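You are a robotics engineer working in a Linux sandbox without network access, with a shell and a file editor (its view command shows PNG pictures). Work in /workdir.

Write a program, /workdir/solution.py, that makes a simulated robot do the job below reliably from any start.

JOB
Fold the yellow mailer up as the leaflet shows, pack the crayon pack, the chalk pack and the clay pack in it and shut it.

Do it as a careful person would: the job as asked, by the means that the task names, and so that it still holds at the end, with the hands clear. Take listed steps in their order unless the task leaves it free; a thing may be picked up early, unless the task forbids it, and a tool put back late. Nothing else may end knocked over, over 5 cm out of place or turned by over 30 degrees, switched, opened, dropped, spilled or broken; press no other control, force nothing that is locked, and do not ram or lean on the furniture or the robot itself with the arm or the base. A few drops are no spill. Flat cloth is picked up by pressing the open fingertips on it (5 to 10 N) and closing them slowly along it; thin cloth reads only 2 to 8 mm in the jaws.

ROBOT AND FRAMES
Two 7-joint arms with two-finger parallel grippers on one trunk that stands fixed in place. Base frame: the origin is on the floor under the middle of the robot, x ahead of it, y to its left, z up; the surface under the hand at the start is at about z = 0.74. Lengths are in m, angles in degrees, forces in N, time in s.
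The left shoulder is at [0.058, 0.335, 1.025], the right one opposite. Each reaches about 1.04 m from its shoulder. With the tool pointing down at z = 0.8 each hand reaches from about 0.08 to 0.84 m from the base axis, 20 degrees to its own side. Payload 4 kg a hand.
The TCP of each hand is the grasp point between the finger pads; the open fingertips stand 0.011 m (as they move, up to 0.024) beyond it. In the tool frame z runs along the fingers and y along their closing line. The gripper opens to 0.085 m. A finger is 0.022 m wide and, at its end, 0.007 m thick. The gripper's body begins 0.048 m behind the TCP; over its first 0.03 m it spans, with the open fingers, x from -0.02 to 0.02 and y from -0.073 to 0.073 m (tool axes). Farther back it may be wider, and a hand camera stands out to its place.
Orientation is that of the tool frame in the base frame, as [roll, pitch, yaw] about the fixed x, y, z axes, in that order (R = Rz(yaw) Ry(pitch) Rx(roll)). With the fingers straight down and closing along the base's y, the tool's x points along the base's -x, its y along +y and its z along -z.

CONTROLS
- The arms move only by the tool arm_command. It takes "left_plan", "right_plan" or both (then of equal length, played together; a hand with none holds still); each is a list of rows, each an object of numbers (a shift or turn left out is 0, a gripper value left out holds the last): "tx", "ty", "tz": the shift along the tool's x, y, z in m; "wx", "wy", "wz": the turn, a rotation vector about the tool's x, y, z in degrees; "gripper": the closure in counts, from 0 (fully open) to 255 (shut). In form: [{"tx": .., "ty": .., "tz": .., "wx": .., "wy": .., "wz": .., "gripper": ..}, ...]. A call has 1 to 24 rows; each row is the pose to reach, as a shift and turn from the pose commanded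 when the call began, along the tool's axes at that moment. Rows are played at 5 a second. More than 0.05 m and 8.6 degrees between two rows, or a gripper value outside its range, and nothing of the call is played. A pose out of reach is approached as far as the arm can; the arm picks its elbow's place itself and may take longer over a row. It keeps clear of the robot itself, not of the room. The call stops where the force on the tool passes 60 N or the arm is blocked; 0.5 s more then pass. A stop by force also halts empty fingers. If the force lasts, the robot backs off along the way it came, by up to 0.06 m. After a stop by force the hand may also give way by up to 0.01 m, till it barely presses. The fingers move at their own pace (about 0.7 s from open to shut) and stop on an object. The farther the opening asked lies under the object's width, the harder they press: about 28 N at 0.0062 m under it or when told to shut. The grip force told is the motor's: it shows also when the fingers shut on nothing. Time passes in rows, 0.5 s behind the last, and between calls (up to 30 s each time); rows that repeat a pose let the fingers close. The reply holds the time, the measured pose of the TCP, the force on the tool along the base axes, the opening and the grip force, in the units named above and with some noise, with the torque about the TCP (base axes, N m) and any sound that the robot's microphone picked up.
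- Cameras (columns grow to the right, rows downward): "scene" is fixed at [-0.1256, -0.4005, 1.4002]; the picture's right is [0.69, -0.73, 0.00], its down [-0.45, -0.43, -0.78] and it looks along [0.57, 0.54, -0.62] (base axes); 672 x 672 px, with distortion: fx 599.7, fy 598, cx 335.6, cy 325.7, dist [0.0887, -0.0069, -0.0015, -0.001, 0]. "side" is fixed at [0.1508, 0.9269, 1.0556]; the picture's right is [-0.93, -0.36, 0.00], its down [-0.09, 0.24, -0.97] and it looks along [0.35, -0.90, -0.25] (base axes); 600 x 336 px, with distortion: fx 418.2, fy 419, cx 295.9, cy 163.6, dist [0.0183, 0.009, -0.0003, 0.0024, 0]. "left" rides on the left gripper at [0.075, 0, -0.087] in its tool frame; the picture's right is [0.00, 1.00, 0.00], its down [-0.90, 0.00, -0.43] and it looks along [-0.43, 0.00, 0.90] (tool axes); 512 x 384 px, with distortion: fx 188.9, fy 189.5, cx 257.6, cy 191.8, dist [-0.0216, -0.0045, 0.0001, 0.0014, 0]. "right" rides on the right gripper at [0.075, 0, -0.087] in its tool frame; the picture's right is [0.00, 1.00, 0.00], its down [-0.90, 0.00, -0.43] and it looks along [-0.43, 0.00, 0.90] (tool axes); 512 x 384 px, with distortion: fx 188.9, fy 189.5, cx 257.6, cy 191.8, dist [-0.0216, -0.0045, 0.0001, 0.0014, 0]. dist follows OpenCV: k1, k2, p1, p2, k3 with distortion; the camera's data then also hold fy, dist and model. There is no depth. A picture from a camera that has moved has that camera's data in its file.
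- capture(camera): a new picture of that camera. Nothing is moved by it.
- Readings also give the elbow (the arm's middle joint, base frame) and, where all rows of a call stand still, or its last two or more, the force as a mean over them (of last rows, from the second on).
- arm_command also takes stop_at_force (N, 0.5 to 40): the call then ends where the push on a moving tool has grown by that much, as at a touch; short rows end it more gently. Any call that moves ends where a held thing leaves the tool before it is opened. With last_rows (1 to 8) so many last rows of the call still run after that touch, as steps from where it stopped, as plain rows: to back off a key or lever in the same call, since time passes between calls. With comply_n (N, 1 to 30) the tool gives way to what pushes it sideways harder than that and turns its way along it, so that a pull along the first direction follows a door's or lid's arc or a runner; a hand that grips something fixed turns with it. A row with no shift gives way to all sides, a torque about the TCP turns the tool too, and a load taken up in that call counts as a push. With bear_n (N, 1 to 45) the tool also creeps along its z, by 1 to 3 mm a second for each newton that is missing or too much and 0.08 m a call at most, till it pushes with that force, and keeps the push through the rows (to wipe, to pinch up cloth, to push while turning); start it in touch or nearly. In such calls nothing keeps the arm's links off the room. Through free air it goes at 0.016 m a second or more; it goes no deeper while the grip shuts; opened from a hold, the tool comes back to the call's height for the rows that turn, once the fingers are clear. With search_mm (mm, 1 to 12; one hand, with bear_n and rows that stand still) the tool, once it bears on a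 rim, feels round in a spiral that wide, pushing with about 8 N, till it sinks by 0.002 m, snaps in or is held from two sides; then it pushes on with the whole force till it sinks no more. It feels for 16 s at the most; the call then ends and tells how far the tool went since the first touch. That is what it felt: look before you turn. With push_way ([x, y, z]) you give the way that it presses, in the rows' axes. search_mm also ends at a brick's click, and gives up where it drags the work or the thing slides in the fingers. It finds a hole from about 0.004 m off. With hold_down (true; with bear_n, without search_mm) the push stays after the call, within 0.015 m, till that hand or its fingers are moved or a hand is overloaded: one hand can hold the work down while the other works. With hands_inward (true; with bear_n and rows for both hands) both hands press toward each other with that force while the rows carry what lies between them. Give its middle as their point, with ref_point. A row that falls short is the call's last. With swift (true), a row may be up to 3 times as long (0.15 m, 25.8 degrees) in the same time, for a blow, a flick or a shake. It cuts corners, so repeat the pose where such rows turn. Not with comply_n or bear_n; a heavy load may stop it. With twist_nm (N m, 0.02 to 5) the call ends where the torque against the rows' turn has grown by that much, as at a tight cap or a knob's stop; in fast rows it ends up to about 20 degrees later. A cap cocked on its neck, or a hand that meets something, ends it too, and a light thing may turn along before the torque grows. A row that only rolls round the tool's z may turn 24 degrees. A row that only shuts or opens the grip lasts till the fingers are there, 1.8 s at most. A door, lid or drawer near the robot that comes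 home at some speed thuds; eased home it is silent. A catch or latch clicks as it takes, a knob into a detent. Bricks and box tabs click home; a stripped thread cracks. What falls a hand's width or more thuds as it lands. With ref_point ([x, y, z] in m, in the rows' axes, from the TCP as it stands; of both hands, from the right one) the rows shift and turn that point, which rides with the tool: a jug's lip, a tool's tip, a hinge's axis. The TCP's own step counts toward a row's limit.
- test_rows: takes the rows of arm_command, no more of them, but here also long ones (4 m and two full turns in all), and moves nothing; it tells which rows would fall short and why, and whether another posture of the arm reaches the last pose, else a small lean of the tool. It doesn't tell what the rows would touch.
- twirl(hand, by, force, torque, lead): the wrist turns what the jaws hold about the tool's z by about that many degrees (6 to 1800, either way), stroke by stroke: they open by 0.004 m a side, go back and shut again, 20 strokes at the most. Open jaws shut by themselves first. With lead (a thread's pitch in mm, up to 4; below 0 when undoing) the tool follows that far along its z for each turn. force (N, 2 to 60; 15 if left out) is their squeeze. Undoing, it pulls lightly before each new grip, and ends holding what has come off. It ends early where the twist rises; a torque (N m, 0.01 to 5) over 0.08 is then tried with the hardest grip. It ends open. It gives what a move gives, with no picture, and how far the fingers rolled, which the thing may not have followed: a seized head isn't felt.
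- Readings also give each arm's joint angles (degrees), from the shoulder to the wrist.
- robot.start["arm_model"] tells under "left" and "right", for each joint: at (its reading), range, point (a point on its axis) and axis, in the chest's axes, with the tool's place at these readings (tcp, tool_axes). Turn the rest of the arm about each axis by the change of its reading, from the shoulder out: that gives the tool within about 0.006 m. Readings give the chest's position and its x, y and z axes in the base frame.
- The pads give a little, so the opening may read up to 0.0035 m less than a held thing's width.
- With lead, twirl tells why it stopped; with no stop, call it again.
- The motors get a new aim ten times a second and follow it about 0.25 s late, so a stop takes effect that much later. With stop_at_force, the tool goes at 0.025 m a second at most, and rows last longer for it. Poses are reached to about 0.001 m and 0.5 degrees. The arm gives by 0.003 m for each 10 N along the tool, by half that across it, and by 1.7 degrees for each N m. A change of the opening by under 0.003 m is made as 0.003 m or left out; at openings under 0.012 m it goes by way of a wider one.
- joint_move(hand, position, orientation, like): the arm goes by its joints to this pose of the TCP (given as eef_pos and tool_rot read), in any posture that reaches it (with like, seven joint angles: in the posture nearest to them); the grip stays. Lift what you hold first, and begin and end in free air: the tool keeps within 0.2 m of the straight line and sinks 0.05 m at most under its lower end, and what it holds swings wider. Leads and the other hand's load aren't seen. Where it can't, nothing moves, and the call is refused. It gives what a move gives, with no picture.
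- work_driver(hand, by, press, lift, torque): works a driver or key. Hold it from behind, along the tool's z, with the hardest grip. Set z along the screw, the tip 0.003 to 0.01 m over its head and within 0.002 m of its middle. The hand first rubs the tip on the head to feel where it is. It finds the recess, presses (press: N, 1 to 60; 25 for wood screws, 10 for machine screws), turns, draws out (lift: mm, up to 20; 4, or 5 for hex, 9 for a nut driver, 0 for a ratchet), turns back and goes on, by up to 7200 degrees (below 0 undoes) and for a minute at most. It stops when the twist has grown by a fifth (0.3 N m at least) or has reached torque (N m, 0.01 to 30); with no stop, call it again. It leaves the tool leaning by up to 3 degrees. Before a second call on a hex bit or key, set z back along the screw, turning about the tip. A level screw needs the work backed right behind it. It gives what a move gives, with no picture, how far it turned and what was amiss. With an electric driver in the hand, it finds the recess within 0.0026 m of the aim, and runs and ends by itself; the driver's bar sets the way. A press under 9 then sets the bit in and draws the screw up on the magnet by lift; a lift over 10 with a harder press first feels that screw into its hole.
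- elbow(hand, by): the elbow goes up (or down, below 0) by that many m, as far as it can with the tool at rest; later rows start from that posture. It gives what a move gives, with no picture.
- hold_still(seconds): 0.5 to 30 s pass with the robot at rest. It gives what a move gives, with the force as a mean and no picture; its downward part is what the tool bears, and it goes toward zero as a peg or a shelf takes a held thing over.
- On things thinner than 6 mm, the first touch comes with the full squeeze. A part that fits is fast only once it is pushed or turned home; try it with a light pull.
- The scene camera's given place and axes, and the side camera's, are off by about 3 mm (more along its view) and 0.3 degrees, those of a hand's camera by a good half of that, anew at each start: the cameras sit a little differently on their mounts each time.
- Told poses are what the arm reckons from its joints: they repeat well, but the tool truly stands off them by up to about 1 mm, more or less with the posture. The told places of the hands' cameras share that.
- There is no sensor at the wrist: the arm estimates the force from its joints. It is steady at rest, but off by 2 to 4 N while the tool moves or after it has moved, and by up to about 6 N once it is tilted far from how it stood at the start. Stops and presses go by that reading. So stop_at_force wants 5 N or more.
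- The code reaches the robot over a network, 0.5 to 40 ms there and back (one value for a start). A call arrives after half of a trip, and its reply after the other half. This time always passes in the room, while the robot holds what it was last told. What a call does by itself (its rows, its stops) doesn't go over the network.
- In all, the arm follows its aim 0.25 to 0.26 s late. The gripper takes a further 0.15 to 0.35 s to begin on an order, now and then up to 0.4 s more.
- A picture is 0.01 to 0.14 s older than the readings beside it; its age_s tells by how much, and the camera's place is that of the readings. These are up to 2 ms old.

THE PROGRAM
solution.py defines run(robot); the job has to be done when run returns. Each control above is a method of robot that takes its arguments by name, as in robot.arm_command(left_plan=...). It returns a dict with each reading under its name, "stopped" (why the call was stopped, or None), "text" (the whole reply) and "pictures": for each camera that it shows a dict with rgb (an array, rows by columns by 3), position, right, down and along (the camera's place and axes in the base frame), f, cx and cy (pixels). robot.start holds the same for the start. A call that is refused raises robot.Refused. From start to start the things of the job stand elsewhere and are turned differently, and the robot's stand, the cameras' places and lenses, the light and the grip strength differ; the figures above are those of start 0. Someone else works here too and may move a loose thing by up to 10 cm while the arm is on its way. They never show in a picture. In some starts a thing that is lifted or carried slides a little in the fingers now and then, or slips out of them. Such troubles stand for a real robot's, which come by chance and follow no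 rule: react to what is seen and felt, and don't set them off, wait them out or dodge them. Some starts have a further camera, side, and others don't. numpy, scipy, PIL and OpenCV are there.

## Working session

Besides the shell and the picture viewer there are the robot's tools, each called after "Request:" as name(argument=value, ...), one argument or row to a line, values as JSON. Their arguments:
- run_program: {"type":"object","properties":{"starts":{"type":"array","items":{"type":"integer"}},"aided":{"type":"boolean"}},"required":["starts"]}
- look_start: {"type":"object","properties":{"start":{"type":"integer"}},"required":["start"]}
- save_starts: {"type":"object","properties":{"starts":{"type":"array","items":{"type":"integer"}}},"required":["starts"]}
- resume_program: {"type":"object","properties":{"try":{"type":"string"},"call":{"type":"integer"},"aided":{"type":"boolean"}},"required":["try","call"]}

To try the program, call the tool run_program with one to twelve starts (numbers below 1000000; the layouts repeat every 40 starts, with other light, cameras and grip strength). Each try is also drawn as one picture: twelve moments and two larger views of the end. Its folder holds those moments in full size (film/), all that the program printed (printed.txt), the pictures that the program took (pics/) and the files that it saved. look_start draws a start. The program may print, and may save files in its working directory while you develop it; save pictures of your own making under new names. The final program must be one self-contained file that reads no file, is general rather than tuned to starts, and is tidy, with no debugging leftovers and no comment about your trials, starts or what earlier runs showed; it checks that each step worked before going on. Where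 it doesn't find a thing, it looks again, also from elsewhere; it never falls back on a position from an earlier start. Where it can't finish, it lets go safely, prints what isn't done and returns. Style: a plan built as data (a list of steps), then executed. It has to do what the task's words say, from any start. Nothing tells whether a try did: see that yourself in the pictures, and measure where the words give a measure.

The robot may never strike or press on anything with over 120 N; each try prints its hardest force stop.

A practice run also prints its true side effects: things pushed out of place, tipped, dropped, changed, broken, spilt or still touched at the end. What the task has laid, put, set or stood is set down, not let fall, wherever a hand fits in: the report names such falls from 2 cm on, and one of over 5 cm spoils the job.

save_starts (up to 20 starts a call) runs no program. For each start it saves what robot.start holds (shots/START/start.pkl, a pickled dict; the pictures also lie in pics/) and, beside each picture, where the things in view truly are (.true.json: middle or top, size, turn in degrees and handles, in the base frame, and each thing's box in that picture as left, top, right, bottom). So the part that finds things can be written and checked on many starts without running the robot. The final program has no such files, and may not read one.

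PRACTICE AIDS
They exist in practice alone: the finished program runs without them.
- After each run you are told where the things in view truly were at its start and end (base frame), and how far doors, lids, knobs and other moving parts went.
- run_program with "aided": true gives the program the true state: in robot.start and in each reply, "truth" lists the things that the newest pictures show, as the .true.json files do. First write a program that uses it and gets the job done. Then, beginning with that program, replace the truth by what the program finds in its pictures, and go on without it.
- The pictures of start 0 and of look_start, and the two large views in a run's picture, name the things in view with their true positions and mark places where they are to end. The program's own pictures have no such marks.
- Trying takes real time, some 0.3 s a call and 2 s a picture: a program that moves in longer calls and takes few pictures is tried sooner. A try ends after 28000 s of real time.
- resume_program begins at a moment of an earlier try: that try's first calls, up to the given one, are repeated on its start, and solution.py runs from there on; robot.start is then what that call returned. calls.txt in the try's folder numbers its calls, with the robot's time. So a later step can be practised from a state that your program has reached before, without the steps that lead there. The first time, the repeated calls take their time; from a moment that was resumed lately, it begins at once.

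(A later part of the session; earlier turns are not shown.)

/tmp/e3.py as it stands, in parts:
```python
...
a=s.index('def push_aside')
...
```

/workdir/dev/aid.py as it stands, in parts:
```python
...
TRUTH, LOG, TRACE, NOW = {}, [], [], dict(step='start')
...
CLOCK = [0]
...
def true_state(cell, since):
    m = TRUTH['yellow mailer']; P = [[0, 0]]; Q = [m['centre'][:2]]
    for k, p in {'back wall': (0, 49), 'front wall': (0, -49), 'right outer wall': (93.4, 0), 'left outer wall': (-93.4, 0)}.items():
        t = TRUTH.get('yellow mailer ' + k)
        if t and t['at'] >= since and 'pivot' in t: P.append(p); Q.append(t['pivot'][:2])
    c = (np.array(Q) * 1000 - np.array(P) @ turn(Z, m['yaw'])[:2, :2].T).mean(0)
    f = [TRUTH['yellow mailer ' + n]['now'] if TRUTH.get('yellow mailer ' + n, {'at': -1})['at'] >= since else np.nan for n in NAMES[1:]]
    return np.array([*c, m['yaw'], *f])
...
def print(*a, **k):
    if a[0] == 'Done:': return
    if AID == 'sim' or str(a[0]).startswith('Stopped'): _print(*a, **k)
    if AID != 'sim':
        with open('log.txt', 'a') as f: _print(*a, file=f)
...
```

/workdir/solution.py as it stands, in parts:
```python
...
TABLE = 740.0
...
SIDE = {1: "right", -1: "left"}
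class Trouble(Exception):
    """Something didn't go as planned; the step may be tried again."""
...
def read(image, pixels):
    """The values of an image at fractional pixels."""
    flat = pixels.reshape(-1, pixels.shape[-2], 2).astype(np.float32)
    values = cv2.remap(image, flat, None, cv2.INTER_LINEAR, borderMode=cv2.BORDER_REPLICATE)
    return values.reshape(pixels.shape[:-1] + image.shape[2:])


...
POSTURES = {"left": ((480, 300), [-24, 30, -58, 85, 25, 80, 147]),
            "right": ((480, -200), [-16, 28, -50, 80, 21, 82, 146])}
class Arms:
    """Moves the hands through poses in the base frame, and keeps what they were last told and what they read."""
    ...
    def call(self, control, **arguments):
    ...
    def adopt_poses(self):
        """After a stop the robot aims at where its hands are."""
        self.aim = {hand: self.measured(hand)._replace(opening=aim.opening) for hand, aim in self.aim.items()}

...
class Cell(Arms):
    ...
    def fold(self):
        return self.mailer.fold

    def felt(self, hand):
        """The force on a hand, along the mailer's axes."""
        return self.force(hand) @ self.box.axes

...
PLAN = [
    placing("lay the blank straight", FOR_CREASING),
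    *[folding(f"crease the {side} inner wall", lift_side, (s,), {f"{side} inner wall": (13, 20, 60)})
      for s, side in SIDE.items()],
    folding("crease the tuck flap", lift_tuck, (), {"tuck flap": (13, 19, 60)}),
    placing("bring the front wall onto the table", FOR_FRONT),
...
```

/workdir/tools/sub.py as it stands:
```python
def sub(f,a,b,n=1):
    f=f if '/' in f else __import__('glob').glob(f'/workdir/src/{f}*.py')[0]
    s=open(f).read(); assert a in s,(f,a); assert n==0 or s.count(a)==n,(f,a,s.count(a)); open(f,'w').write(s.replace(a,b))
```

```bash
cd /workdir; cat src/70*; cat src/50*; cat src/40*
```

```text
# ---------------------------------------------------------------- the side walls

def side_hold(cell, s):
    return cell.hold_floor(s, cell.box.low([s * 190, -50, 150], lean(s * 20)))


def raise_walls(cell):
    """Folding the ears has drawn the front and back walls outward; push both up again."""
    box, axes = cell.box, lean(20)

    def lead_finger(*points, step=40):
        cell.move("right", *[box.tip(point, axes) for point in points], step=step)

    release = side_hold(cell, 1)
    lead_finger((100, -120, 110), (68, -115, 38))
    lead_finger((68, -57, 38), step=15)
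    lead_finger((68, -78, 38), step=4)
    lead_finger((68, -90, 100), (190, -50, 170), (215, 60, 170), (205, 160, 130), (122, 160, 98))
    lead_finger((122, 100, 98), (122, 55, 108), step=20)
    lead_finger((122, 100, 104), step=8)
    lead_finger((215, 100, 140), (215, 0, 150))
    cell.move("left", *release)


def roll_side(cell, s):
    """Raise a side and roll its inner wall over the ears; on the way back, crease its narrow top."""
    box, hand, out = cell.box, SIDE[s], s * U
    hinge = vec(s * 93.4, -12, HALF_CARD)

    def at(u, z, tilt=32):
        return box.tip([s * u, -12, z], lean(s * tilt, -6))

    def behind_flap(outer, flap, radius, tilt=32):
        axes, push = lean(s * tilt, -6), raised(out, flap + 90)
        point = hinge + 66 * raised(out, outer) + radius * raised(out, flap)
        return box.tip(point - push * (thickness(axes, push) + HALF_CARD), axes)

    def on_top(outer, top, inner, tilt, deeper=3):
        flap = outer + top + inner
        point = hinge + 59.1 * raised(out, outer) + 6.7 * raised(out, outer + top) + 8 * raised(out, flap)
        point += (HALF_CARD - deeper) * raised(out, flap - 90) + 7 * raised(out, 180 - tilt)
        return box.tip(point, lean(s * tilt, -6))

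    release = side_hold(cell, s)
    cell.move(hand, at(230, 60), at(229, 30))
    cell.move_freely(hand, at(228, 6), at(219, 6), at(216, 9), at(213, 14), at(209, 19), at(200, 21), at(185, 22),
                     behind_flap(2, 81, 17), step=12, most=20)
    cell.move(hand, *[behind_flap(*stage) for stage in ((10, 90, 16), (20, 100, 16), (32, 112, 15), (45, 125, 15),
                                                        (60, 140, 16), (75, 155, 17), (86, 166, 18, 26))], step=12)
    cell.move(hand, at(77, 68, 20), at(75, 62, 18), at(74, 56, 18), step=4)
    cell.move(hand, on_top(88, 80, 34, 20), on_top(75, 88, 24, 24), on_top(60, 100, 12, 28, 4),
              on_top(48, 112, 2, 32, 6), *[on_top(38, 124, -8, 35, 8)] * 3, step=5)
    cell.move(hand, on_top(42, 80, 10, 35, 0), on_top(42, 60, 20, 35, -8), at(170, 110, 35), step=8)
    cell.move(SIDE[-s], *release)


def pinch_ears(cell, s):
    """Take both ears of a side by their tips and draw them down, which stands the front and back walls
    upright. The grip is light, for the ears have to slide toward each other in it. The hand keeps its hold."""
    box, hand = cell.box, SIDE[s]

    def at(z, opening=1.7):
        return box.tip([s * 90, 0.5, z], lean(0, -10), opening)

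    def height():
        return cell.fingertips(hand)[2] - TABLE

    cell.move(hand, at(130, 22), at(65, 22))
    cell.move(hand, at(21, 22), step=20)
    cell.move(hand, *[at(21)] * 7)
    walls = (cell.fold["front wall"] + cell.fold["back wall"]) / 2
    goal, z = height() - (86 - walls) / 1.15, 17
    for _ in range(8):
        if height() - goal < 0.8 or cell.felt(hand)[2] > 48:
            break
        z -= np.clip(height() - goal, 1.5, 5)
        cell.move(hand, at(z), step=2)
    if abs(s * box.to_local(cell.fingertips(hand))[0] - 90) > 4.5:
        raise Trouble("the ears have buckled sideways")
    return [at(height() - 1), *[at(height() - 1, 20)] * 5, at(70, 20), at(130, 20)]


def over_top(box, s, z):
    return box.tip([s * 89.5, -12, z], lean(0, -6))


def lock_side(cell, s):
    """Close the rolled side over the ears between the jaws, slide its tab into the floor's slot and
    press its top flat. The first side needs the walls held upright from the other."""
    box, hand, out = cell.box, SIDE[s], s * U

    def astride(outer, radius, tilt, width, opening=None, back=0):
        axes = lean(s * tilt, -6)
        point = vec(s * 93.4, -12, HALF_CARD) + radius * raised(out, outer) + HALF_CARD * raised(out, outer - 90)
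        point += width / 2 * raised(out, 180 - tilt) - back * axes[:, 2]
        return box.tip(point, axes, width if opening is None else opening, width)

    def on_wall(z, opening):
        return astride(90, z, 0, 9.5, opening)

    if cell.fold[f"{SIDE[-s]} outer wall"] < 80:
        release = pinch_ears(cell, -s)
    else:
        release = side_hold(cell, s)
    clicks = cell.clicks
    cell.move(hand, astride(30, 58, 55, 52, back=60))
    cell.move(hand, astride(30, 56, 55, 52), step=12)
    cell.move(hand, astride(50, 52, 48, 50), astride(70, 48, 40, 46), astride(88, 42, 30, 40), step=12)
    cell.move_freely(hand, astride(90, 34, 20, 38), astride(90, 24, 10, 36), astride(90, 13, 2, 35), step=8, most=25)
    for width in (26, 20, 15, 11):
        cell.move(hand, *[astride(90, 13, 0, width)] * 3)
    cell.move(hand, *[on_wall(13, 6)] * 4)
    cell.move(hand, on_wall(1, 6), step=3)
    if cell.clicks == clicks:
        cell.move(hand, *[on_wall(1, 3)] * 3, on_wall(-11, 3), step=3)
    cell.move(hand, on_wall(11, 6), *[on_wall(11, 20)] * 4, step=5)
    cell.move(hand, on_wall(80, 20), *[on_wall(76, 0)] * 4, step=20)
    for z in (49, 46):
        cell.move(hand, over_top(box, s, 64), *[over_top(box, s, z)] * 2, step=5)
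        cell.move(hand, over_top(box, s, 70), step=6)
        if cell.clicks > clicks:
            break
    cell.move(hand, over_top(box, s, 130))
    cell.move(SIDE[-s], *release, step=20)


def press_tops(cell):
    """Press both locked sides' tops at once, and feel that they bear the fingers."""
    def lead_hands(*heights, step=40):
        cell.move_both({hand: [over_top(cell.box, s, z) for z in heights] for s, hand in SIDE.items()}, step)
        return np.array([cell.felt(hand)[2] for hand in HANDS])

    unloaded = lead_hands(130, 72)
    cell.tops_pressed = min(lead_hands(64, 48, 48, step=5) - unloaded) > 10
    lead_hands(70, step=6)
    lead_hands(130)


# ---------------------------------------------------------------- the work place

UPRIGHT = lean()
WORK_YAW = -95.0
MOST_LAG = 30.0  # an arm that stays much farther behind its aim counts as blocked


def within_reach(s, pose):
    """The pose, drawn toward the shoulder on side s if the wrist would stand too far from it."""
    wrist = pose.place - 312 * pose.axes[:, 2] - (58, -s * 335, 1025)
    excess = np.hypot(*wrist[:2]) - np.sqrt(715 ** 2 - wrist[2] ** 2)
    return pose._replace(place=pose.place - max(excess, 0) * unit(wrist * (1, 1, 0)))


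class Cell(Arms):
    """The robot, with what it knows of the table and the mailer."""

    def __init__(self, robot):
        super().__init__(robot)
        self.mounts = {hand: np.zeros(6) for hand in HANDS}
        self.mailer = self.table = self.berth = self.contents = None
        self.pictures, self.attempts, self.tops_pressed = [], 0, False

    @property
    def box(self):
        return self.mailer.frame

    @property
    def fold(self):
        return self.mailer.fold

    def felt(self, hand):
        """The force on a hand, along the mailer's axes."""
        return self.force(hand) @ self.box.axes

    def capture(self, hand):
        return Picture(hand, self.call("capture", camera=hand)["pictures"][hand], self.mounts[hand])

    def hover(self, frame, v, z, spin=0):
        """Both hands side by side over a frame, above all that can stand there."""
        self.move_both({hand: [within_reach(s, frame.tip([s * 150, v, z], lean(spin=-s * spin)))]
                        for s, hand in SIDE.items()})

    def park(self, shift=0):
        flat = self.fold["back wall"] < 45
        self.hover(Frame(self.box.x, self.box.y, WORK_YAW), (70 if flat else -25) + shift, 260 if flat else 290)
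        if any(np.linalg.norm(self.measured(hand).place - self.aim[hand].place) > 3 for hand in HANDS):
            self.adopt_poses()

    def unflip_wrists(self):
        """A wrist that has passed through its straight position may stay flipped over, which takes the elbow
        too near the trunk. It is turned back high above the table."""
        self.move_both({hand: [Pose(vec(*place, 1120), Frame(0, 0, -90).axes @ UPRIGHT, 0)]
                        for hand, (place, _) in POSTURES.items()})
        for hand in filter(self.wrist_flipped, HANDS):
            self.take_posture(hand, 1120)

    def look(self, likely):
        """Measure the mailer anew; likely names the creases that may have changed, and their likely angles."""
        before, self.mailer, self.contents = self.mailer, self.mailer.changed(likely), None
        for shift in (0, -60, 40):
            self.park(shift)
            self.pictures = [self.capture(hand) for hand in HANDS]
            mailer, quality = track(before, self.pictures, likely)
            if quality > 0.55:
                self.mailer = mailer
                return
        raise Trouble("the mailer can't be made out")

    def inside(self, point):
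        u, v, _ = self.box.to_local(point)
        return abs(u) < 86 and abs(v) < 48

    def base_at(self, point):
        """How far over the table a pack lies at a point: in the mailer, on the tray or on the table itself."""
        return 2 * HALF_CARD if self.inside(point) else 5.0 if self.table.gap(point[None])[0] < 0 else 0.0

    def find(self, name, pictures):
        return find_packs(name, pictures, self.base_at)

    def hold(self, hand, spot, axes, force, above, brace=0 * Z):
        """Press the card on the table with shut fingertips. Returns the way back up."""
        box, push, point = self.box, brace - force * Z, vec(*spot, 3.5)
        self.move(hand, box.low([*spot, above], axes), box.low(point + 4 * Z, axes))
        unloaded, deeper = self.felt(hand), give(axes, push)
        self.move(hand, box.low(point, axes), *[box.low(point + deeper, axes)] * 2, step=8)
        for _ in range(3):
            exerted = unloaded - self.felt(hand)
            if np.linalg.norm(push - exerted) < 5 or exerted[2] > -4:
                break
            more = np.clip(push[2] / exerted[2], 0.7, min(1.8, MOST_LAG / np.linalg.norm(deeper)))
            deeper = more * deeper + give(axes, (push - more * exerted) * (1, 1, 0))
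            self.move(hand, *[box.low(point + deeper, axes)] * 2, step=8)
        if self.felt(hand)[2] - unloaded[2] < force / 2 or self.fingertips(hand)[2] > TABLE + 14:
            raise Trouble(f"the {hand} hand doesn't hold the card down")
        return [box.low(point, axes), box.low(point + 8 * Z, axes)]

    def hold_floor(self, s, worker, v=-8, tilt=11):
        """The hand on side s goes to the pose worker while the other holds the mailer's floor down.
        Returns the holder's way out."""
        box, axes = self.box, lean(-6 * s, -tilt)
        above = box.low([-28 * s, v - 24, 130], axes)
        self.move_both({SIDE[-s]: [above], SIDE[s]: [worker]})
        return self.hold(SIDE[-s], (-28 * s, v), axes, 36, 60) + [above]

    def let_go(self):
        """Take the hands out of the work one by one, whatever they were doing; the one that holds it goes last."""
        for hand in sorted(HANDS, key=lambda hand: hand != self.last_moved):
            here = self.measured(hand)
            loose = here._replace(opening=min(here.opening + 10, FULL_OPENING) * (here.opening > 1.5))
            back = loose._replace(place=here.place - 30 * here.axes[:, 2])
            high = back._replace(place=vec(*back.place[:2], max(back.place[2], TABLE + 250)))
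            for way in ([loose] * 4, [back], [high]):
                try:
                    self.move(hand, *way, step=20)
                except Trouble as trouble:
                    print("While letting go:", trouble)
                    with suppress(Trouble):
                        self.call("elbow", hand=hand, by=0.15)


# ---------------------------------------------------------------- the arms

FULL_OPENING = 85.2
ROWS_A_CALL = 20
# Elbows up and out: the posture from which all paths can be reached, as a place and the joints' angles there.
POSTURES = {"left": ((480, 300), [-24, 30, -58, 85, 25, 80, 147]),
            "right": ((480, -200), [-16, 28, -50, 80, 21, 82, 146])}


class Arms:
    """Moves the hands through poses in the base frame, and keeps what they were last told and what they read."""

    def __init__(self, robot):
        self.robot, self.reading, self.clicks, self.carrying = robot, dict(robot.start), 0, False
        self.last_moved = None
        self.aim = {hand: self.measured(hand) for hand in HANDS}

    def call(self, control, **arguments):
        try:
            reply = getattr(self.robot, control)(**arguments)
        except self.robot.Refused as refusal:
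            raise Trouble(f"{control} was refused: {refusal}") from None
        self.reading.update(reply)
        self.clicks += "click" in reply["text"]
        return reply

    def measured(self, hand):
        axes = Rotation.from_euler("xyz", self.reading[f"{hand}_tool_rot"], degrees=True).as_matrix()
        return Pose(1000 * np.array(self.reading[f"{hand}_eef_pos"], float), axes, self.opening(hand))

    def opening(self, hand):
        return 1000 * self.reading[f"{hand}_opening"]

    def fingertips(self, hand):
        pose = self.measured(hand)
        return pose.place + finger_length(0) * pose.axes[:, 2]

    def force(self, hand):
        return np.array(self.reading[f"{hand}_ft_force"], float)

    def adopt_poses(self):
        """After a stop the robot aims at where its hands are."""
        self.aim = {hand: self.measured(hand)._replace(opening=aim.opening) for hand, aim in self.aim.items()}

    def take_posture(self, hand, height):
        place, joints = POSTURES[hand]
        self.call("joint_move", hand=hand, position=[x / 1000 for x in (*place, height)], orientation=[180, 0, 180],
                  like=joints)
        self.adopt_poses()

    def wrist_flipped(self, hand):
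        return self.reading[f"{hand}_joint angles"][5] < 0

    def move(self, hand, *way, step=40, **options):
        self.last_moved = hand
        self.move_both({hand: way}, step, **options)

    def move_freely(self, hand, *way, step, most):
        """A move in which the hand should meet less than a force."""
        self.move(hand, *way, step=step, stop_at_force=most)
        if np.linalg.norm(self.aim[hand].place - way[-1].place) > 3:
            raise Trouble(f"something is in the way of the {hand} hand")

    def move_both(self, ways, step=40, **options):
        """Lead each hand through its way in rows of at most step. The hands pass their poses together."""
        paths = {hand: [self.aim[hand]] for hand in ways}
        for k in range(max(map(len, ways.values()))):
            legs = {hand: (paths[hand][-1], way[min(k, len(way) - 1)]) for hand, way in ways.items()}
            turns = {hand: Rotation.from_matrix(a.axes.T @ b.axes).as_rotvec() for hand, (a, b) in legs.items()}
            length = max(max(np.linalg.norm(b.place - a.place) / step, np.degrees(np.linalg.norm(turns[hand])) / 8)
                         for hand, (a, b) in legs.items())
            for share in np.linspace(0, 1, max(1, int(np.ceil(length - 1e-6))) + 1)[1:]:
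                for hand, (a, b) in legs.items():
                    axes = a.axes @ Rotation.from_rotvec(share * turns[hand]).as_matrix()
                    paths[hand].append(Pose(a.place + share * (b.place - a.place), axes, b.opening))
        self.play({hand: path[1:] for hand, path in paths.items()}, options)

    def row(self, hand, pose):
        aim = self.aim[hand]
        shift = (pose.place - aim.place) @ aim.axes / 1000
        twist = Rotation.from_matrix(aim.axes.T @ pose.axes).as_rotvec(degrees=True)
        closure = np.clip(255 * (1 - pose.opening / FULL_OPENING), 0, 255)
        return dict(zip(("tx", "ty", "tz", "wx", "wy", "wz", "gripper"), map(float, (*shift, *twist, closure))))

    def play(self, paths, options):
        while any(paths.values()):
            parts = {hand: path[:ROWS_A_CALL] for hand, path in paths.items()}
            plans = {f"{hand}_plan": [self.row(hand, pose) for pose in part] for hand, part in parts.items()}
            reply = self.call("arm_command", **plans, **options)
            stopped, aims = reply["stopped"], dict(self.aim)
            if stopped:
                self.adopt_poses()
                if "stop_at_force" in options and "held thing" not in stopped:
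                    return
                if self.carrying or "held thing" not in stopped:
                    raise Trouble(stopped)
                # Card that slides out from between the jaws stops a call, too; both hands go on.
                done = int(stopped.split("row ")[1].split()[0]) - 1
                left = len(max(paths.values(), key=len)) - done
                paths = {hand: paths[hand][done:] if hand in paths else [aims[hand]] * left for hand in HANDS}
                continue
            for hand, part in parts.items():
                self.aim[hand] = part[-1]
                short = np.linalg.norm(self.measured(hand).place - part[-1].place)
                if short > (3 if "out of reach" in reply["text"] else 15) + 0.8 * np.linalg.norm(self.force(hand)):
                    self.adopt_poses()
                    raise Trouble(f"the {hand} hand can't reach its place")
            paths = {hand: path[ROWS_A_CALL:] for hand, path in paths.items()}
```

```bash
cd /workdir; cat src/90*; cat v/x1.py; cat v/x2.py; cat tools/b.sh; ls runs | tail -30
```

```text
# ---------------------------------------------------------------- the plan

Step = namedtuple("Step", "name act arguments likely check")
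# act(cell, *arguments) does the step; likely holds the angles at which creases should then rest;
# check(cell) tells from the newest look whether the step is done.


def placing(name, berth):
    return Step(name, drag, (berth,), {}, lambda cell: lies_in(cell, berth))


def folding(name, act, arguments, goals, also=None):
    """goals gives each crease its least, likely and greatest angle; also, other creases that move.
    Pictures tell an angle to some degrees only, so each attempt made lowers the least by one."""
    def check(cell):
        return all(low - cell.attempts <= cell.fold[crease] <= high for crease, (low, _, high) in goals.items())

    return Step(name, act, arguments, {**(also or {}), **{crease: goal[1] for crease, goal in goals.items()}}, check)


def packing(name):
    return Step(f"pack the {name}", put_pack, (name,), {}, lambda cell: name in contents(cell))


def pushing(name):
    return Step(f"push the {name} aside", push_aside, (name,), {}, lambda cell: lies_aside(cell, name))


UNFLIPPING = Step("turn the wrists back", Cell.unflip_wrists, (), {},
                  lambda cell: not any(map(cell.wrist_flipped, HANDS)))
PLAN = [
    placing("lay the blank straight", FOR_CREASING),
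    *[folding(f"crease the {side} inner wall", lift_side, (s,), {f"{side} inner wall": (13, 20, 60)})
      for s, side in SIDE.items()],
    folding("crease the tuck flap", lift_tuck, (), {"tuck flap": (13, 19, 60)}),
    placing("bring the front wall onto the table", FOR_FRONT),
    folding("crease the front wall", lift_front, (), {"front wall": (11, 17, 60)}),
    folding("fold the front wall up", fold_front, (), {"front wall": (68, 78, 100)}),
    placing("bring the tuck flap within reach", FOR_BACK),
    folding("fold the back wall up", fold_back, (), {"back wall": (68, 78, 100)}, {"lid": 0, "tuck flap": 22}),
    placing("bring the sides within reach", FOR_SIDES),
    *[folding(f"fold the {side} {wall} ear in", fold_ear, (s, wall), {f"{side} {wall} ear": (78, 90, 110)},
              {f"{wall} wall": 68}) for s, side in SIDE.items() for wall in ("front", "back")],
    folding("push the walls upright", raise_walls, (), {"front wall": (72, 76, 92), "back wall": (72, 76, 92)}),
    *[step for s, side in SIDE.items() for step in (
        folding(f"roll the {side} side over", roll_side, (s,), {f"{side} outer wall": (24, 36, 96)},
                {f"{side} wall top": 56, f"{side} inner wall": 25}),
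        folding(f"lock the {side} side", lock_side, (s,), {f"{side} outer wall": (84, 90, 96)},
                {f"{side} wall top": 93, f"{side} inner wall": 86, "front wall": 88, "back wall": 88}))],
    Step("press the sides' tops flat", press_tops, (), {}, lambda cell: cell.tops_pressed),
    UNFLIPPING,
    placing("bring the box near the packs", FOR_PACKING),
    *[folding(f"fold the {side} wing in", fold_wing, (s,), {f"{side} lid wing": (80, 90, 110)}, {"lid": 0})
      for s, side in SIDE.items()],
    packing("crayon pack"),
    pushing("crayon pack"),
    packing("chalk pack"),
    pushing("chalk pack"),
    packing("clay pack"),
    UNFLIPPING,
    folding("fold the tuck flap", fold_tuck, (), {"tuck flap": (48, 58, 90)}, {"lid": 0}),
    Step("shut the lid", shut_lid, (), {"lid": 91, "tuck flap": 88}, lambda cell: lid_angle(cell) > 86),
]
MOST_ATTEMPTS = 5


def carry_out(cell, step):
    """Do a step and look whether it worked; try again where it didn't."""
    if step.act is drag:
        cell.berth, = step.arguments
    for attempts in count():
        cell.attempts = attempts
        if step.check(cell):
            return
        if attempts == MOST_ATTEMPTS:
            raise Trouble(f"'{step.name}' didn't work in {attempts} attempts")
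        if step.act is not drag and not lies_in(cell, cell.berth, leeway=4 if attempts < 2 else 1):
            carry_out(cell, placing("bring the mailer back", cell.berth))
            cell.attempts = attempts
        try:
            step.act(cell, *step.arguments)
        except Trouble as trouble:
            print(f"Trouble with '{step.name}': {trouble}")
            cell.let_go()
        cell.look(step.likely)


def run(robot):
    """Work through the plan. Whatever ends it early, the hands let go."""
    cell, steps = Cell(robot), list(PLAN)
    try:
        survey(cell)
        cell.look({})
        while steps:
            carry_out(cell, steps[0])
            print("Done:", steps.pop(0).name)
    except Exception as trouble:
        cell.let_go()
        print(f"Stopped: {trouble}. Not done: {'; '.join(step.name for step in steps)}.")
_pinch = pinch_ears
def pinch_ears(cell, s):
    w = cell.fold['front wall'], cell.fold['back wall']
    r = _pinch(cell, s); t0 = CLOCK[0]; cell.call('capture', camera='scene'); t = true_state(cell, t0) if 'yellow mailer' in TRUTH else None
    if t is not None: print('    pinch seen', np.round(w), 'now', t[3:5].round(), 'tip z', round(cell.fingertips(SIDE[s])[2] - TABLE, 1), 'F', cell.felt(SIDE[s]).round(), 'grip', cell.reading[SIDE[s] + '_gripper_force'])
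    return r
_let_go = Cell.let_go
def let_go(cell):
    t0 = CLOCK[0]; cell.call('capture', camera='scene'); cell.call('capture', camera='left'); t = true_state(cell, t0)
    print('    at trouble', t.round(0)); _let_go(cell)
Cell.let_go = let_go
PLAN[:] = PLAN[:21]
#!/bin/bash
# tools/b.sh final | truth | vision [extra.py] : build solution.py from src/
cd /workdir
if [ "$1" = final ]; then cat src/*.py > solution.py; else (cat src/*.py; echo "AID='$1'"; cat dev/aid.py $2) > solution.py; fi
python3 -m py_compile solution.py
066_start84
066_start88
066_start95
066_start96
066_start97
067_start119
068_start101
068_start102
068_start103
068_start104
068_start105
068_start107
068_start110
068_start84
068_start98
068_start99
069_start125
069_start132
069_start146
069_start148
069_start149
069_start151
069_start152
069_start154
069_start155
069_start156
069_start157
069_start158
070_start152
070_start154
```

```bash
cd /workdir; cat tools/s.py; cat tools/t.py; cat dev/aid.py; cat runs/070_start152/printed.txt | head -60
```

```text
"""tools/s.py RUN : terse summary: repeats, troubles, pose errors"""
import glob,re,sys
for d in sorted(glob.glob(f'/workdir/runs/{sys.argv[1]}*')):
    out=[]; prev=''; worst=0; last=''
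    for l in open(d+'/log.txt').read().split('\n'):
        m=re.match(r'\[(\d+) (\d+)s F(\d+)\] ([^:]*):(.*?)\| q([\d.]+) \[([^\]]*)\](.*)',l)
        if m:
            name=re.sub(r'\b(the|pack|wall|in|up|over) ?','',m[4]).strip(); err=max(abs(float(x)) for x in m[7].split()[:2]); worst=max(worst,err)
            if m[4]==prev or m[4].startswith('bring the mailer'): out.append(f'{m[1]} again {name}')
            if float(m[6])<0.7 or err>3.5: out.append(f'{m[1]} {name} q{m[6]} err{err}')
            prev=m[4]; last=f'{m[1]} {m[2]}s {name} '+' '.join(re.findall(r'lid=\d+|tuck=\d+',m[5]))
        elif l.startswith(('Trouble','While')): out.append(re.sub(r"Trouble with |the |'","",l)[:95])
        elif l.startswith('Stopped'): out.append(l[:l.find('Not done')][:400])
        elif 'thud' in l: out.append(l.strip()[:40])
        elif l.strip().startswith('packs'): packs=re.sub(r'[. ]+',' ',l.strip()[5:]).replace('[ ','[').replace(' ]',']')
    print('==',d.split('start')[-1],f'end {last} err{worst}',locals().pop('packs','')); out and print('   ','; '.join(out))
"""tools/t.py RUN first last [q] : per call: tip (box frame), aim - tip, force"""
exec(open('/workdir/tools/vis.py').read())
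T=pickle.load(open(sorted(glob.glob(f'/workdir/runs/{sys.argv[1]}*/trace.pkl'),key=len)[0],'rb')); np.set_printoptions(precision=0,suppress=True)
f=lambda a,p=0:' '.join(f'{x:.{p}f}' for x in a)
for e in T:
    if int(sys.argv[2])<=e['n']<=int(sys.argv[3]):
        B=Frame(*e['box'][:3]); out=[]
        for h in e['hands']:
            p,R,o=e['pose'][h]; r=e['rows'][h]; a=e['aim'][h][0]+e['aim'][h][1]@vec(r['tx'],r['ty'],r['tz'])*1000
            out.append(f"{h[0]} tip {f(B.to_local(p+finger_length(o)*R[:,2]),1)} off {f((a-p)@B.axes)} F {f(e['force'][h]@B.axes)}"+(f" o {o:.1f}/{e['grip'][h]:.0f}" if o>1 else '')+(f" q {f(e['q'][h])} el {f(np.array(e['elbow'][h])*1000)}" if len(sys.argv)>4 else ''))
        print(e['n'],[w for w in e['who'] if w not in('call','play','move','move_both')][-1][:9],' | '.join(out))


# ================= PRACTICE ADD-ON (never in the final file) =================
import pickle, time, traceback, zlib, base64
np.set_printoptions(precision=1, suppress=True, linewidth=200)
AID = globals().get('AID', 'truth')   # 'truth': control by truth, 'vision': only log, 'sim': surrogate
TRUTH, LOG, TRACE, NOW = {}, [], [], dict(step='start')
SHORT = {n: ''.join(w[0] for w in n.split()) for n in NAMES[1:]}
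SHORT.update({'lid': 'lid', 'tuck flap': 'tuck'})
_call, _look, _capture, _carry, _init = Arms.call, Cell.look, Cell.capture, carry_out, Arms.__init__
CLOCK = [0]
def absorb(rep):
    CLOCK[0] += 1
    tr = rep.get('truth')
    if tr:
        for t in (tr['things'] if isinstance(tr, dict) else tr): TRUTH[t['name']] = dict(t, at=CLOCK[0], n=len(LOG))
def init(self, robot): _init(self, robot); self.calls = globals().get('FIRST_CALL', 0); absorb(robot.start)
def call(self, control, **a):
    r = _call(self, control, **a); absorb(r); self.calls += 1
    if r.get('stopped') or 'click' in r.get('text', '') or 'thud' in r.get('text', '') or 'out of reach' in r.get('text', ''):
        print(f"   [{self.calls}]", ' | '.join(l[:150] for l in r.get('text', '').split('\n') if any(k in l for k in ('stopped', 'heard', 'out of reach'))))
    if control != 'capture':
        TRACE.append(dict(n=self.calls, step=NOW['step'], who=[f.name for f in traceback.extract_stack()[-7:-1]], time=r.get('time'), text=r.get('text'), box=getattr(self, 'mailer', None) and self.mailer.state, hands=[h for h in HANDS if h + '_plan' in a], rows={h: a[h + '_plan'][-1] for h in HANDS if h + '_plan' in a},
            aim={h: tuple(self.aim[h]) for h in HANDS}, pose={h: tuple(self.measured(h)) for h in HANDS}, force={h: self.force(h) for h in HANDS}, q={h: self.reading[h + '_joint angles'] for h in HANDS}, elbow={h: self.reading[h + '_elbow'] for h in HANDS}, grip={h: self.reading[h + '_gripper_force'] for h in HANDS} if AID != 'sim' else 0)) if AID != 'sim' else 0
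    if control == 'arm_command':
        for h in HANDS: NOW['peak'] = max(NOW.get('peak', 0), np.linalg.norm(self.force(h)))
    return r
def true_state(cell, since):
    m = TRUTH['yellow mailer']; P = [[0, 0]]; Q = [m['centre'][:2]]
    for k, p in {'back wall': (0, 49), 'front wall': (0, -49), 'right outer wall': (93.4, 0), 'left outer wall': (-93.4, 0)}.items():
        t = TRUTH.get('yellow mailer ' + k)
        if t and t['at'] >= since and 'pivot' in t: P.append(p); Q.append(t['pivot'][:2])
    c = (np.array(Q) * 1000 - np.array(P) @ turn(Z, m['yaw'])[:2, :2].T).mean(0)
    f = [TRUTH['yellow mailer ' + n]['now'] if TRUTH.get('yellow mailer ' + n, {'at': -1})['at'] >= since else np.nan for n in NAMES[1:]]
    return np.array([*c, m['yaw'], *f])
def capture(self, hand):
    p = _capture(self, hand)
    LOG.append(dict(kind='pic', step=NOW['step'], hand=hand, data={**p.data, 'rgb': cv2.imencode('.png', np.asarray(p.data['rgb']))[1]}, mount=p.mount, tcp=tuple(self.measured(hand)), packs={k: TRUTH.get(k) for k in PACK_COLOURS}))
    return p
def look(self, likely):
    before = self.mailer; t0 = CLOCK[0]; prior = before.changed(likely); q = 1; cpu = time.time()
    if AID == 'sim': self.mailer = prior; self.park(); seen = None
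    elif AID == 'truth':
        self.mailer = prior; self.contents = None; self.park(); t0 = CLOCK[0]; self.pictures = [self.capture(h) for h in HANDS]; self.call('capture', camera='scene'); seen, q = track(prior, self.pictures, likely)
    else: _look(self, likely); seen = self.mailer; q = NOW['q']
    true = true_state(self, t0) if 'yellow mailer' in TRUTH else None
    LOG.append(dict(kind='look', step=NOW['step'], before=before.state, likely=dict(likely), true=true, seen=seen and seen.state, calls=self.calls))
    if AID != 'vision':
        s = np.where(np.isfinite(true), true, (seen or prior).state)
        if seen and q > 0.7 and np.abs(seen.state[:3] - true[:3]).max() < 2.5: s[:3] = seen.state[:3]
        self.mailer = Mailer(s)
    s = self.mailer.state; ref = s if true is None else np.where(np.isfinite(true), true, s)
    print(f"[{self.calls} {self.reading['time']:.0f}s F{NOW.pop('peak', 0):.0f}] {NOW['step']}:", ref[:3], ' '.join(f"{SHORT[n]}={a:.0f}" for n, a, b in zip(NAMES[1:], ref[3:], before.state[3:]) if abs(a - b) > 2.5),
          *([f"| q{q:.2f}", (seen.state - true)[:3], ' '.join(f"{SHORT[n]}{d:+.0f}" for n, d in zip(NAMES[1:], (seen.state - true)[3:]) if abs(d) > 4)] if seen and true is not None else []), flush=True)
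    if 'e pack' in NOW['step'][6:] or 'k pack' in NOW['step'] or 'n pack' in NOW['step'] or 'y pack' in NOW['step']: print('    packs', *[np.r_[self.box.to_local(1000 * np.array(t['centre'])), wrap(t['yaw'] - self.box.yaw - 90, 180), t['tilt']].round() for t in map(TRUTH.get, PACK_COLOURS) if t])
    if AID != 'sim': pickle.dump((LOG, self.table and vars(self.table)), open('log.pkl', 'wb')); dump()
def dump(): pickle.dump(TRACE, open('trace.pkl', 'wb'))
def carry_out(cell, step):
    NOW['step'] = step.name
    try: _carry(cell, step)
    except Trouble: raise
    except Exception: print('Stopped BUG', traceback.format_exc()[-900:]); raise
    finally: AID != 'sim' and dump()
Arms.call, Cell.look, Cell.capture, Arms.__init__ = call, look, capture, init
_print = print
def print(*a, **k):
    if a[0] == 'Done:': return
    if AID == 'sim' or str(a[0]).startswith('Stopped'): _print(*a, **k)
    if AID != 'sim':
        with open('log.txt', 'a') as f: _print(*a, file=f)
def resume(robot, first, last=None):
    """Go on from a moment of an earlier try, with the step whose name begins with first."""
    cell = Cell(robot); names = [s.name for s in PLAN]; i = next(k for k, n in enumerate(names) if n.startswith(first)); j = next(k for k, n in enumerate(names) if n.startswith(last)) + 1 if last else None
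    f = {}
    for s in PLAN[:i]: f.update(s.likely); cell.berth = s.arguments[0] if s.act is drag else cell.berth
    if 'SAVED' not in globals(): m = TRUTH['yellow mailer']; cell.mailer = Mailer([1000 * m['centre'][0], 1000 * m['centre'][1], m['yaw']] + [0] * 16).changed(f)
    cell.table = TableMap.__new__(TableMap); cell.table.edge = globals().get('EDGE', 230); cell.table.distance = np.full((290, 380), 99, np.float32); cell.table.distance[:, :int((globals().get('TRAY', -60) + 450) / 3)] = -9
    if 'SAVED' in globals():
        state, mounts, cell.table.edge, distance = pickle.loads(zlib.decompress(base64.b64decode(SAVED)))
        cell.mailer, cell.table.distance = Mailer(state), np.array(distance, np.float32); cell.mounts.update({h: np.array(m) for h, m in mounts.items()})
    try:
        cell.look({})
        for s in PLAN[i:j]: carry_out(cell, s)
    except Trouble as t: cell.let_go(); print('Stopped:', t)
    return cell
if AID == 'sim':
    def survey(cell):
        m = TRUTH['yellow mailer']; cell.mailer = Mailer([1000 * m['centre'][0], 1000 * m['centre'][1], m['yaw']] + [0] * 16)
    def find(self, name, pictures): t = TRUTH[name]; return [Pack(Frame(1000 * t['centre'][0], 1000 * t['centre'][1], t['yaw'] + 90), 5, 0)]
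    Cell.find = find; Cell.capture = lambda s, h: None
_contents = contents
def contents(cell):
    new = cell.contents is None; r = _contents(cell)
    if new: print('    in box', {k[:3]: round(v) for k, v in r.items()})
    return r
_track = track
def track(*a): r = _track(*a); NOW['q'] = r[1]; return r
```

```bash
cd /workdir; grep -n "take_posture" -B6 -A6 src/3*.py src/6*.py | head -80; grep -n "suppress" src/*.py; cat runs/070_start154/log.txt 2>/dev/null | tail -12; grep -h "refused" runs/069*/printed.txt
```

```text
src/60_flat.py-2-
src/60_flat.py-3-def survey(cell):
src/60_flat.py-4-    """Find the flat blank, correct the cameras' mounts on it by looking from two sides, and map the table."""
src/60_flat.py-5-    slack = np.pad(vec(10, 10, 5), (0, len(NAMES) - 1))
src/60_flat.py-6-    pictures = []
src/60_flat.py-7-    for hand in HANDS:
src/60_flat.py:8:        cell.take_posture(hand, 1030)
src/60_flat.py-9-    for x, y in ((450, 180), (380, 180), (480, 330), (480, 0)):
src/60_flat.py-10-        cell.hover(Frame(x, y, -90), 0, 270)
src/60_flat.py-11-        pictures += [cell.capture(hand) for hand in HANDS]
src/60_flat.py-12-        guess = search_pose(Mailer([x - 40, y, -90, *slack[3:]]), pictures[-2:], 280, 180)
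src/60_flat.py-13-        blank, quality = fit(guess, pictures[-2:], slack)
src/60_flat.py-14-        if quality > 0.6:
src/10_base.py:10:from contextlib import suppress
src/50_cell.py:118:                    with suppress(Trouble):
[186 274s F35] fold the left front ear in: [447.2 223.6 -97. ] rfe=93 lfe=94 | q0.95 [-0.2 -0.3 -0.6] 
[199 296s F34] fold the left back ear in: [446.4 222.8 -97. ] rfe=93 lbe=94 | q0.95 [-0.  -0.4 -0.6] 
[214 322s F35] push the walls upright: [446.3 223.  -97. ] fw=74 bw=76 rfe=93 lfe=94 | q0.98 [-0.2 -0.6 -0.6] 
[228 349s F42] roll the right side over: [446.  223.2 -97. ] bw=72 rfe=93 rbe=73 row=46 rwt=58 riw=9 lfe=94 | q0.97 [ 0.1 -0.6 -0.4] rfe-5 rbe+19 rwt-9 riw+10
   [241] stopped in row 3 (right hand): the held thing left the tool; the commanded pose is now the measured one
   [246] heard: click
[255 394s F33] lock the right side: [446.8 223.1 -99. ] fw=86 bw=88 tuck=27 rbe=90 row=90 rwt=94 riw=85 | q0.97 [-0.9 -0.1 -0.1] rwt+12 riw-4
[270 422s F35] roll the left side over: [445.8 222.1 -99. ] fw=91 tuck=27 rbe=90 rwt=94 riw=85 low=41 lwt=56 liw=24 | q0.94 [-1.  -1.  -0.2] fw-5
   [282] stopped in row 3 (left hand): the held thing left the tool; the commanded pose is now the measured one
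   [284] heard: click | stopped in row 3 (left hand): the held thing left the tool; the commanded pose is now the measured one
[296 463s F38] lock the left side: [445.1 221.8 -99. ] fw=91 tuck=27 rlw=1 lbe=89 low=90 lwt=95 liw=84 | q0.90 [-0.8 -1.4 -0.5] low-4 liw+5
[303 473s F32] press the sides' tops flat: [ 453.3  219.7 -101. ] bw=90 rlw=1 lbe=90 llw=0 low=90 liw=84 | q0.87 [-0.4  0.4 -0.4] 
Trouble with 'turn the wrists back': joint_move was refused: it found no way there; nothing moved
Trouble with 'turn the wrists back': joint_move was refused: it found no way there; nothing moved
Trouble with 'turn the wrists back': joint_move was refused: it found no way there; nothing moved
```

```bash
cd /workdir; grep -h "pinch seen" runs/068*/log.txt runs/067*/log.txt runs/070*/log.txt; python3 tools/t.py 067 0 1000 | grep -n "pinch" 
```

```text
    pinch seen [71. 71.] now [89. 87.] tip z 7.7 F [-2. -2. 13.] grip 36.8
    pinch seen [71. 75.] now [87. 90.] tip z 8.6 F [ 1. -3. 12.] grip 27.8
    pinch seen [71. 70.] now [88. 87.] tip z 7.3 F [-1. -1.  7.] grip 16.9
    pinch seen [70. 71.] now [88. 87.] tip z 7.4 F [-1. -0. 10.] grip 29.4
    pinch seen [71. 71.] now [88. 87.] tip z 8.0 F [-1. -2. 16.] grip 36.2
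    pinch seen [72. 71.] now [88. 86.] tip z 8.4 F [ 0. -1.  8.] grip 20.7
    pinch seen [71. 72.] now [88. 87.] tip z 7.1 F [ 0. -2.  9.] grip 19.3
    pinch seen [70. 72.] now [86. 88.] tip z 6.8 F [-0. -7. 21.] grip 36.7
    pinch seen [72. 71.] now [89. 86.] tip z 8.0 F [ 1. -2. 10.] grip 24.7
    pinch seen [71. 70.] now [88. 87.] tip z 7.7 F [0. 0. 7.] grip 17.4
2:257 pinch_ear l tip -90.2 -0.8 64.6 off 0 1 0 F -0 -1 2 o 22.1/0
3:258 pinch_ear l tip -90.6 -0.5 20.9 off 1 1 0 F 0 0 2 o 22.1/0
4:259 pinch_ear l tip -90.6 -0.5 20.9 off 1 1 0 F -0 0 2 o 3.1/9
5:260 pinch_ear l tip -90.3 0.7 14.8 off 0 -0 -3 F -1 -2 7 o 2.7/9
6:261 pinch_ear l tip -90.5 0.9 9.6 off 0 -0 -3 F -0 -1 6 o 3.1/9
7:262 pinch_ear l tip -90.7 0.8 7.3 off 1 -0 -3 F -1 -1 5 o 3.1/9
```

```bash
cd /workdir; python3 - <<'E'
exec(open('tools/sub.py').read())
sub('70','''    box, hand = cell.box, SIDE[s]

    def at(z, opening=1.7):
''','''    box, hand = cell.box, SIDE[s]
    light = 2 if cell.squeeze(hand) > 23 else 0  # weak fingers may shut all the way

    def at(z, opening=light):
''')
sub('40','''    def fingertips(self, hand):
''','''    def squeeze(self, hand):
        """The grip force; shut fingers show their full strength."""
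        return self.reading[f"{hand}_gripper_force"]

    def fingertips(self, hand):
''')
sub('40','''        place, joints = POSTURES[hand]
        self.call("joint_move", hand=hand, position=[x / 1000 for x in (*place, height)], orientation=[180, 0, 180],
                  like=joints)
        self.adopt_poses()
''','''        """Go into the posture by the joints; where the robot finds no way to a place, try one nearer the trunk."""
        (x, y), joints = POSTURES[hand]
        for nearer in (0, 45, 90, 130):
            with suppress(Trouble):
                self.call("joint_move", hand=hand, position=[(x - nearer) / 1000, y / 1000, height / 1000],
                          orientation=[180, 0, 180], like=joints)
                self.adopt_poses()
                return
        raise Trouble(f"the {hand} arm finds no way into its posture")
''')
E
grep -n "gripper_force" src/*.py
cat > v/x3.py <<'E'
exec_marker = 1
_pinch = pinch_ears
def pinch_ears(cell, s):
    w = cell.fold['front wall'], cell.fold['back wall']; full = cell.squeeze(SIDE[s])
    r = _pinch(cell, s); t0 = CLOCK[0]; cell.call('capture', camera='scene'); t = true_state(cell, t0) if 'yellow mailer' in TRUTH else None
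    if t is not None: print('    pinch seen', np.round(w), 'now', t[3:5].round(), 'tip z', round(cell.fingertips(SIDE[s])[2] - TABLE, 1), 'F', cell.felt(SIDE[s]).round(), 'grip', cell.reading[SIDE[s] + '_gripper_force'], 'of', full)
    return r
_call2 = Arms.call
def call2(self, control, **a):
    try: r = _call2(self, control, **a)
    except Trouble as t:
        print('    refused', control, a.get('position'), t); raise
    if control == 'joint_move': print('    joint_move ok', a['hand'], a['position'], np.round(r[a['hand'] + '_joint angles']))
    return r
Arms.call = call2
PLAN[:] = PLAN[:22]
E
tools/b.sh vision v/x3.py; awk 'length>120' src/*.py
```

```text
src/40_arms.py:36:        return self.reading[f"{hand}_gripper_force"]
```

```bash
cd /workdir; tail -22 solution.py; ls runs | tail -4; diff -r src src_069
```

```text
def contents(cell):
    new = cell.contents is None; r = _contents(cell)
    if new: print('    in box', {k[:3]: round(v) for k, v in r.items()})
    return r
_track = track
def track(*a): r = _track(*a); NOW['q'] = r[1]; return r
exec_marker = 1
_pinch = pinch_ears
def pinch_ears(cell, s):
    w = cell.fold['front wall'], cell.fold['back wall']; full = cell.squeeze(SIDE[s])
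    r = _pinch(cell, s); t0 = CLOCK[0]; cell.call('capture', camera='scene'); t = true_state(cell, t0) if 'yellow mailer' in TRUTH else None
    if t is not None: print('    pinch seen', np.round(w), 'now', t[3:5].round(), 'tip z', round(cell.fingertips(SIDE[s])[2] - TABLE, 1), 'F', cell.felt(SIDE[s]).round(), 'grip', cell.reading[SIDE[s] + '_gripper_force'], 'of', full)
    return r
_call2 = Arms.call
def call2(self, control, **a):
    try: r = _call2(self, control, **a)
    except Trouble as t:
        print('    refused', control, a.get('position'), t); raise
    if control == 'joint_move': print('    joint_move ok', a['hand'], a['position'], np.round(r[a['hand'] + '_joint angles']))
    return r
Arms.call = call2
PLAN[:] = PLAN[:22]
069_start157
069_start158
070_start152
070_start154
diff -r src/40_arms.py src_069/40_arms.py
34,37d33
<     def squeeze(self, hand):
<         """The grip force; shut fingers show their full strength."""
<         return self.reading[f"{hand}_gripper_force"]
< 
50,58c46,49
<         """Go into the posture by the joints; where the robot finds no way to a place, try one nearer the trunk."""
<         (x, y), joints = POSTURES[hand]
<         for nearer in (0, 45, 90, 130):
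<             with suppress(Trouble):
<                 self.call("joint_move", hand=hand, position=[(x - nearer) / 1000, y / 1000, height / 1000],
<                           orientation=[180, 0, 180], like=joints)
<                 self.adopt_poses()
<                 return
<         raise Trouble(f"the {hand} arm finds no way into its posture")
---
>         place, joints = POSTURES[hand]
>         self.call("joint_move", hand=hand, position=[x / 1000 for x in (*place, height)], orientation=[180, 0, 180],
>                   like=joints)
>         self.adopt_poses()
diff -r src/70_sides.py src_069/70_sides.py
61d60
<     light = 2 if cell.squeeze(hand) > 23 else 0  # weak fingers may shut all the way
63c62
<     def at(z, opening=light):
---
>     def at(z, opening=1.7):
```

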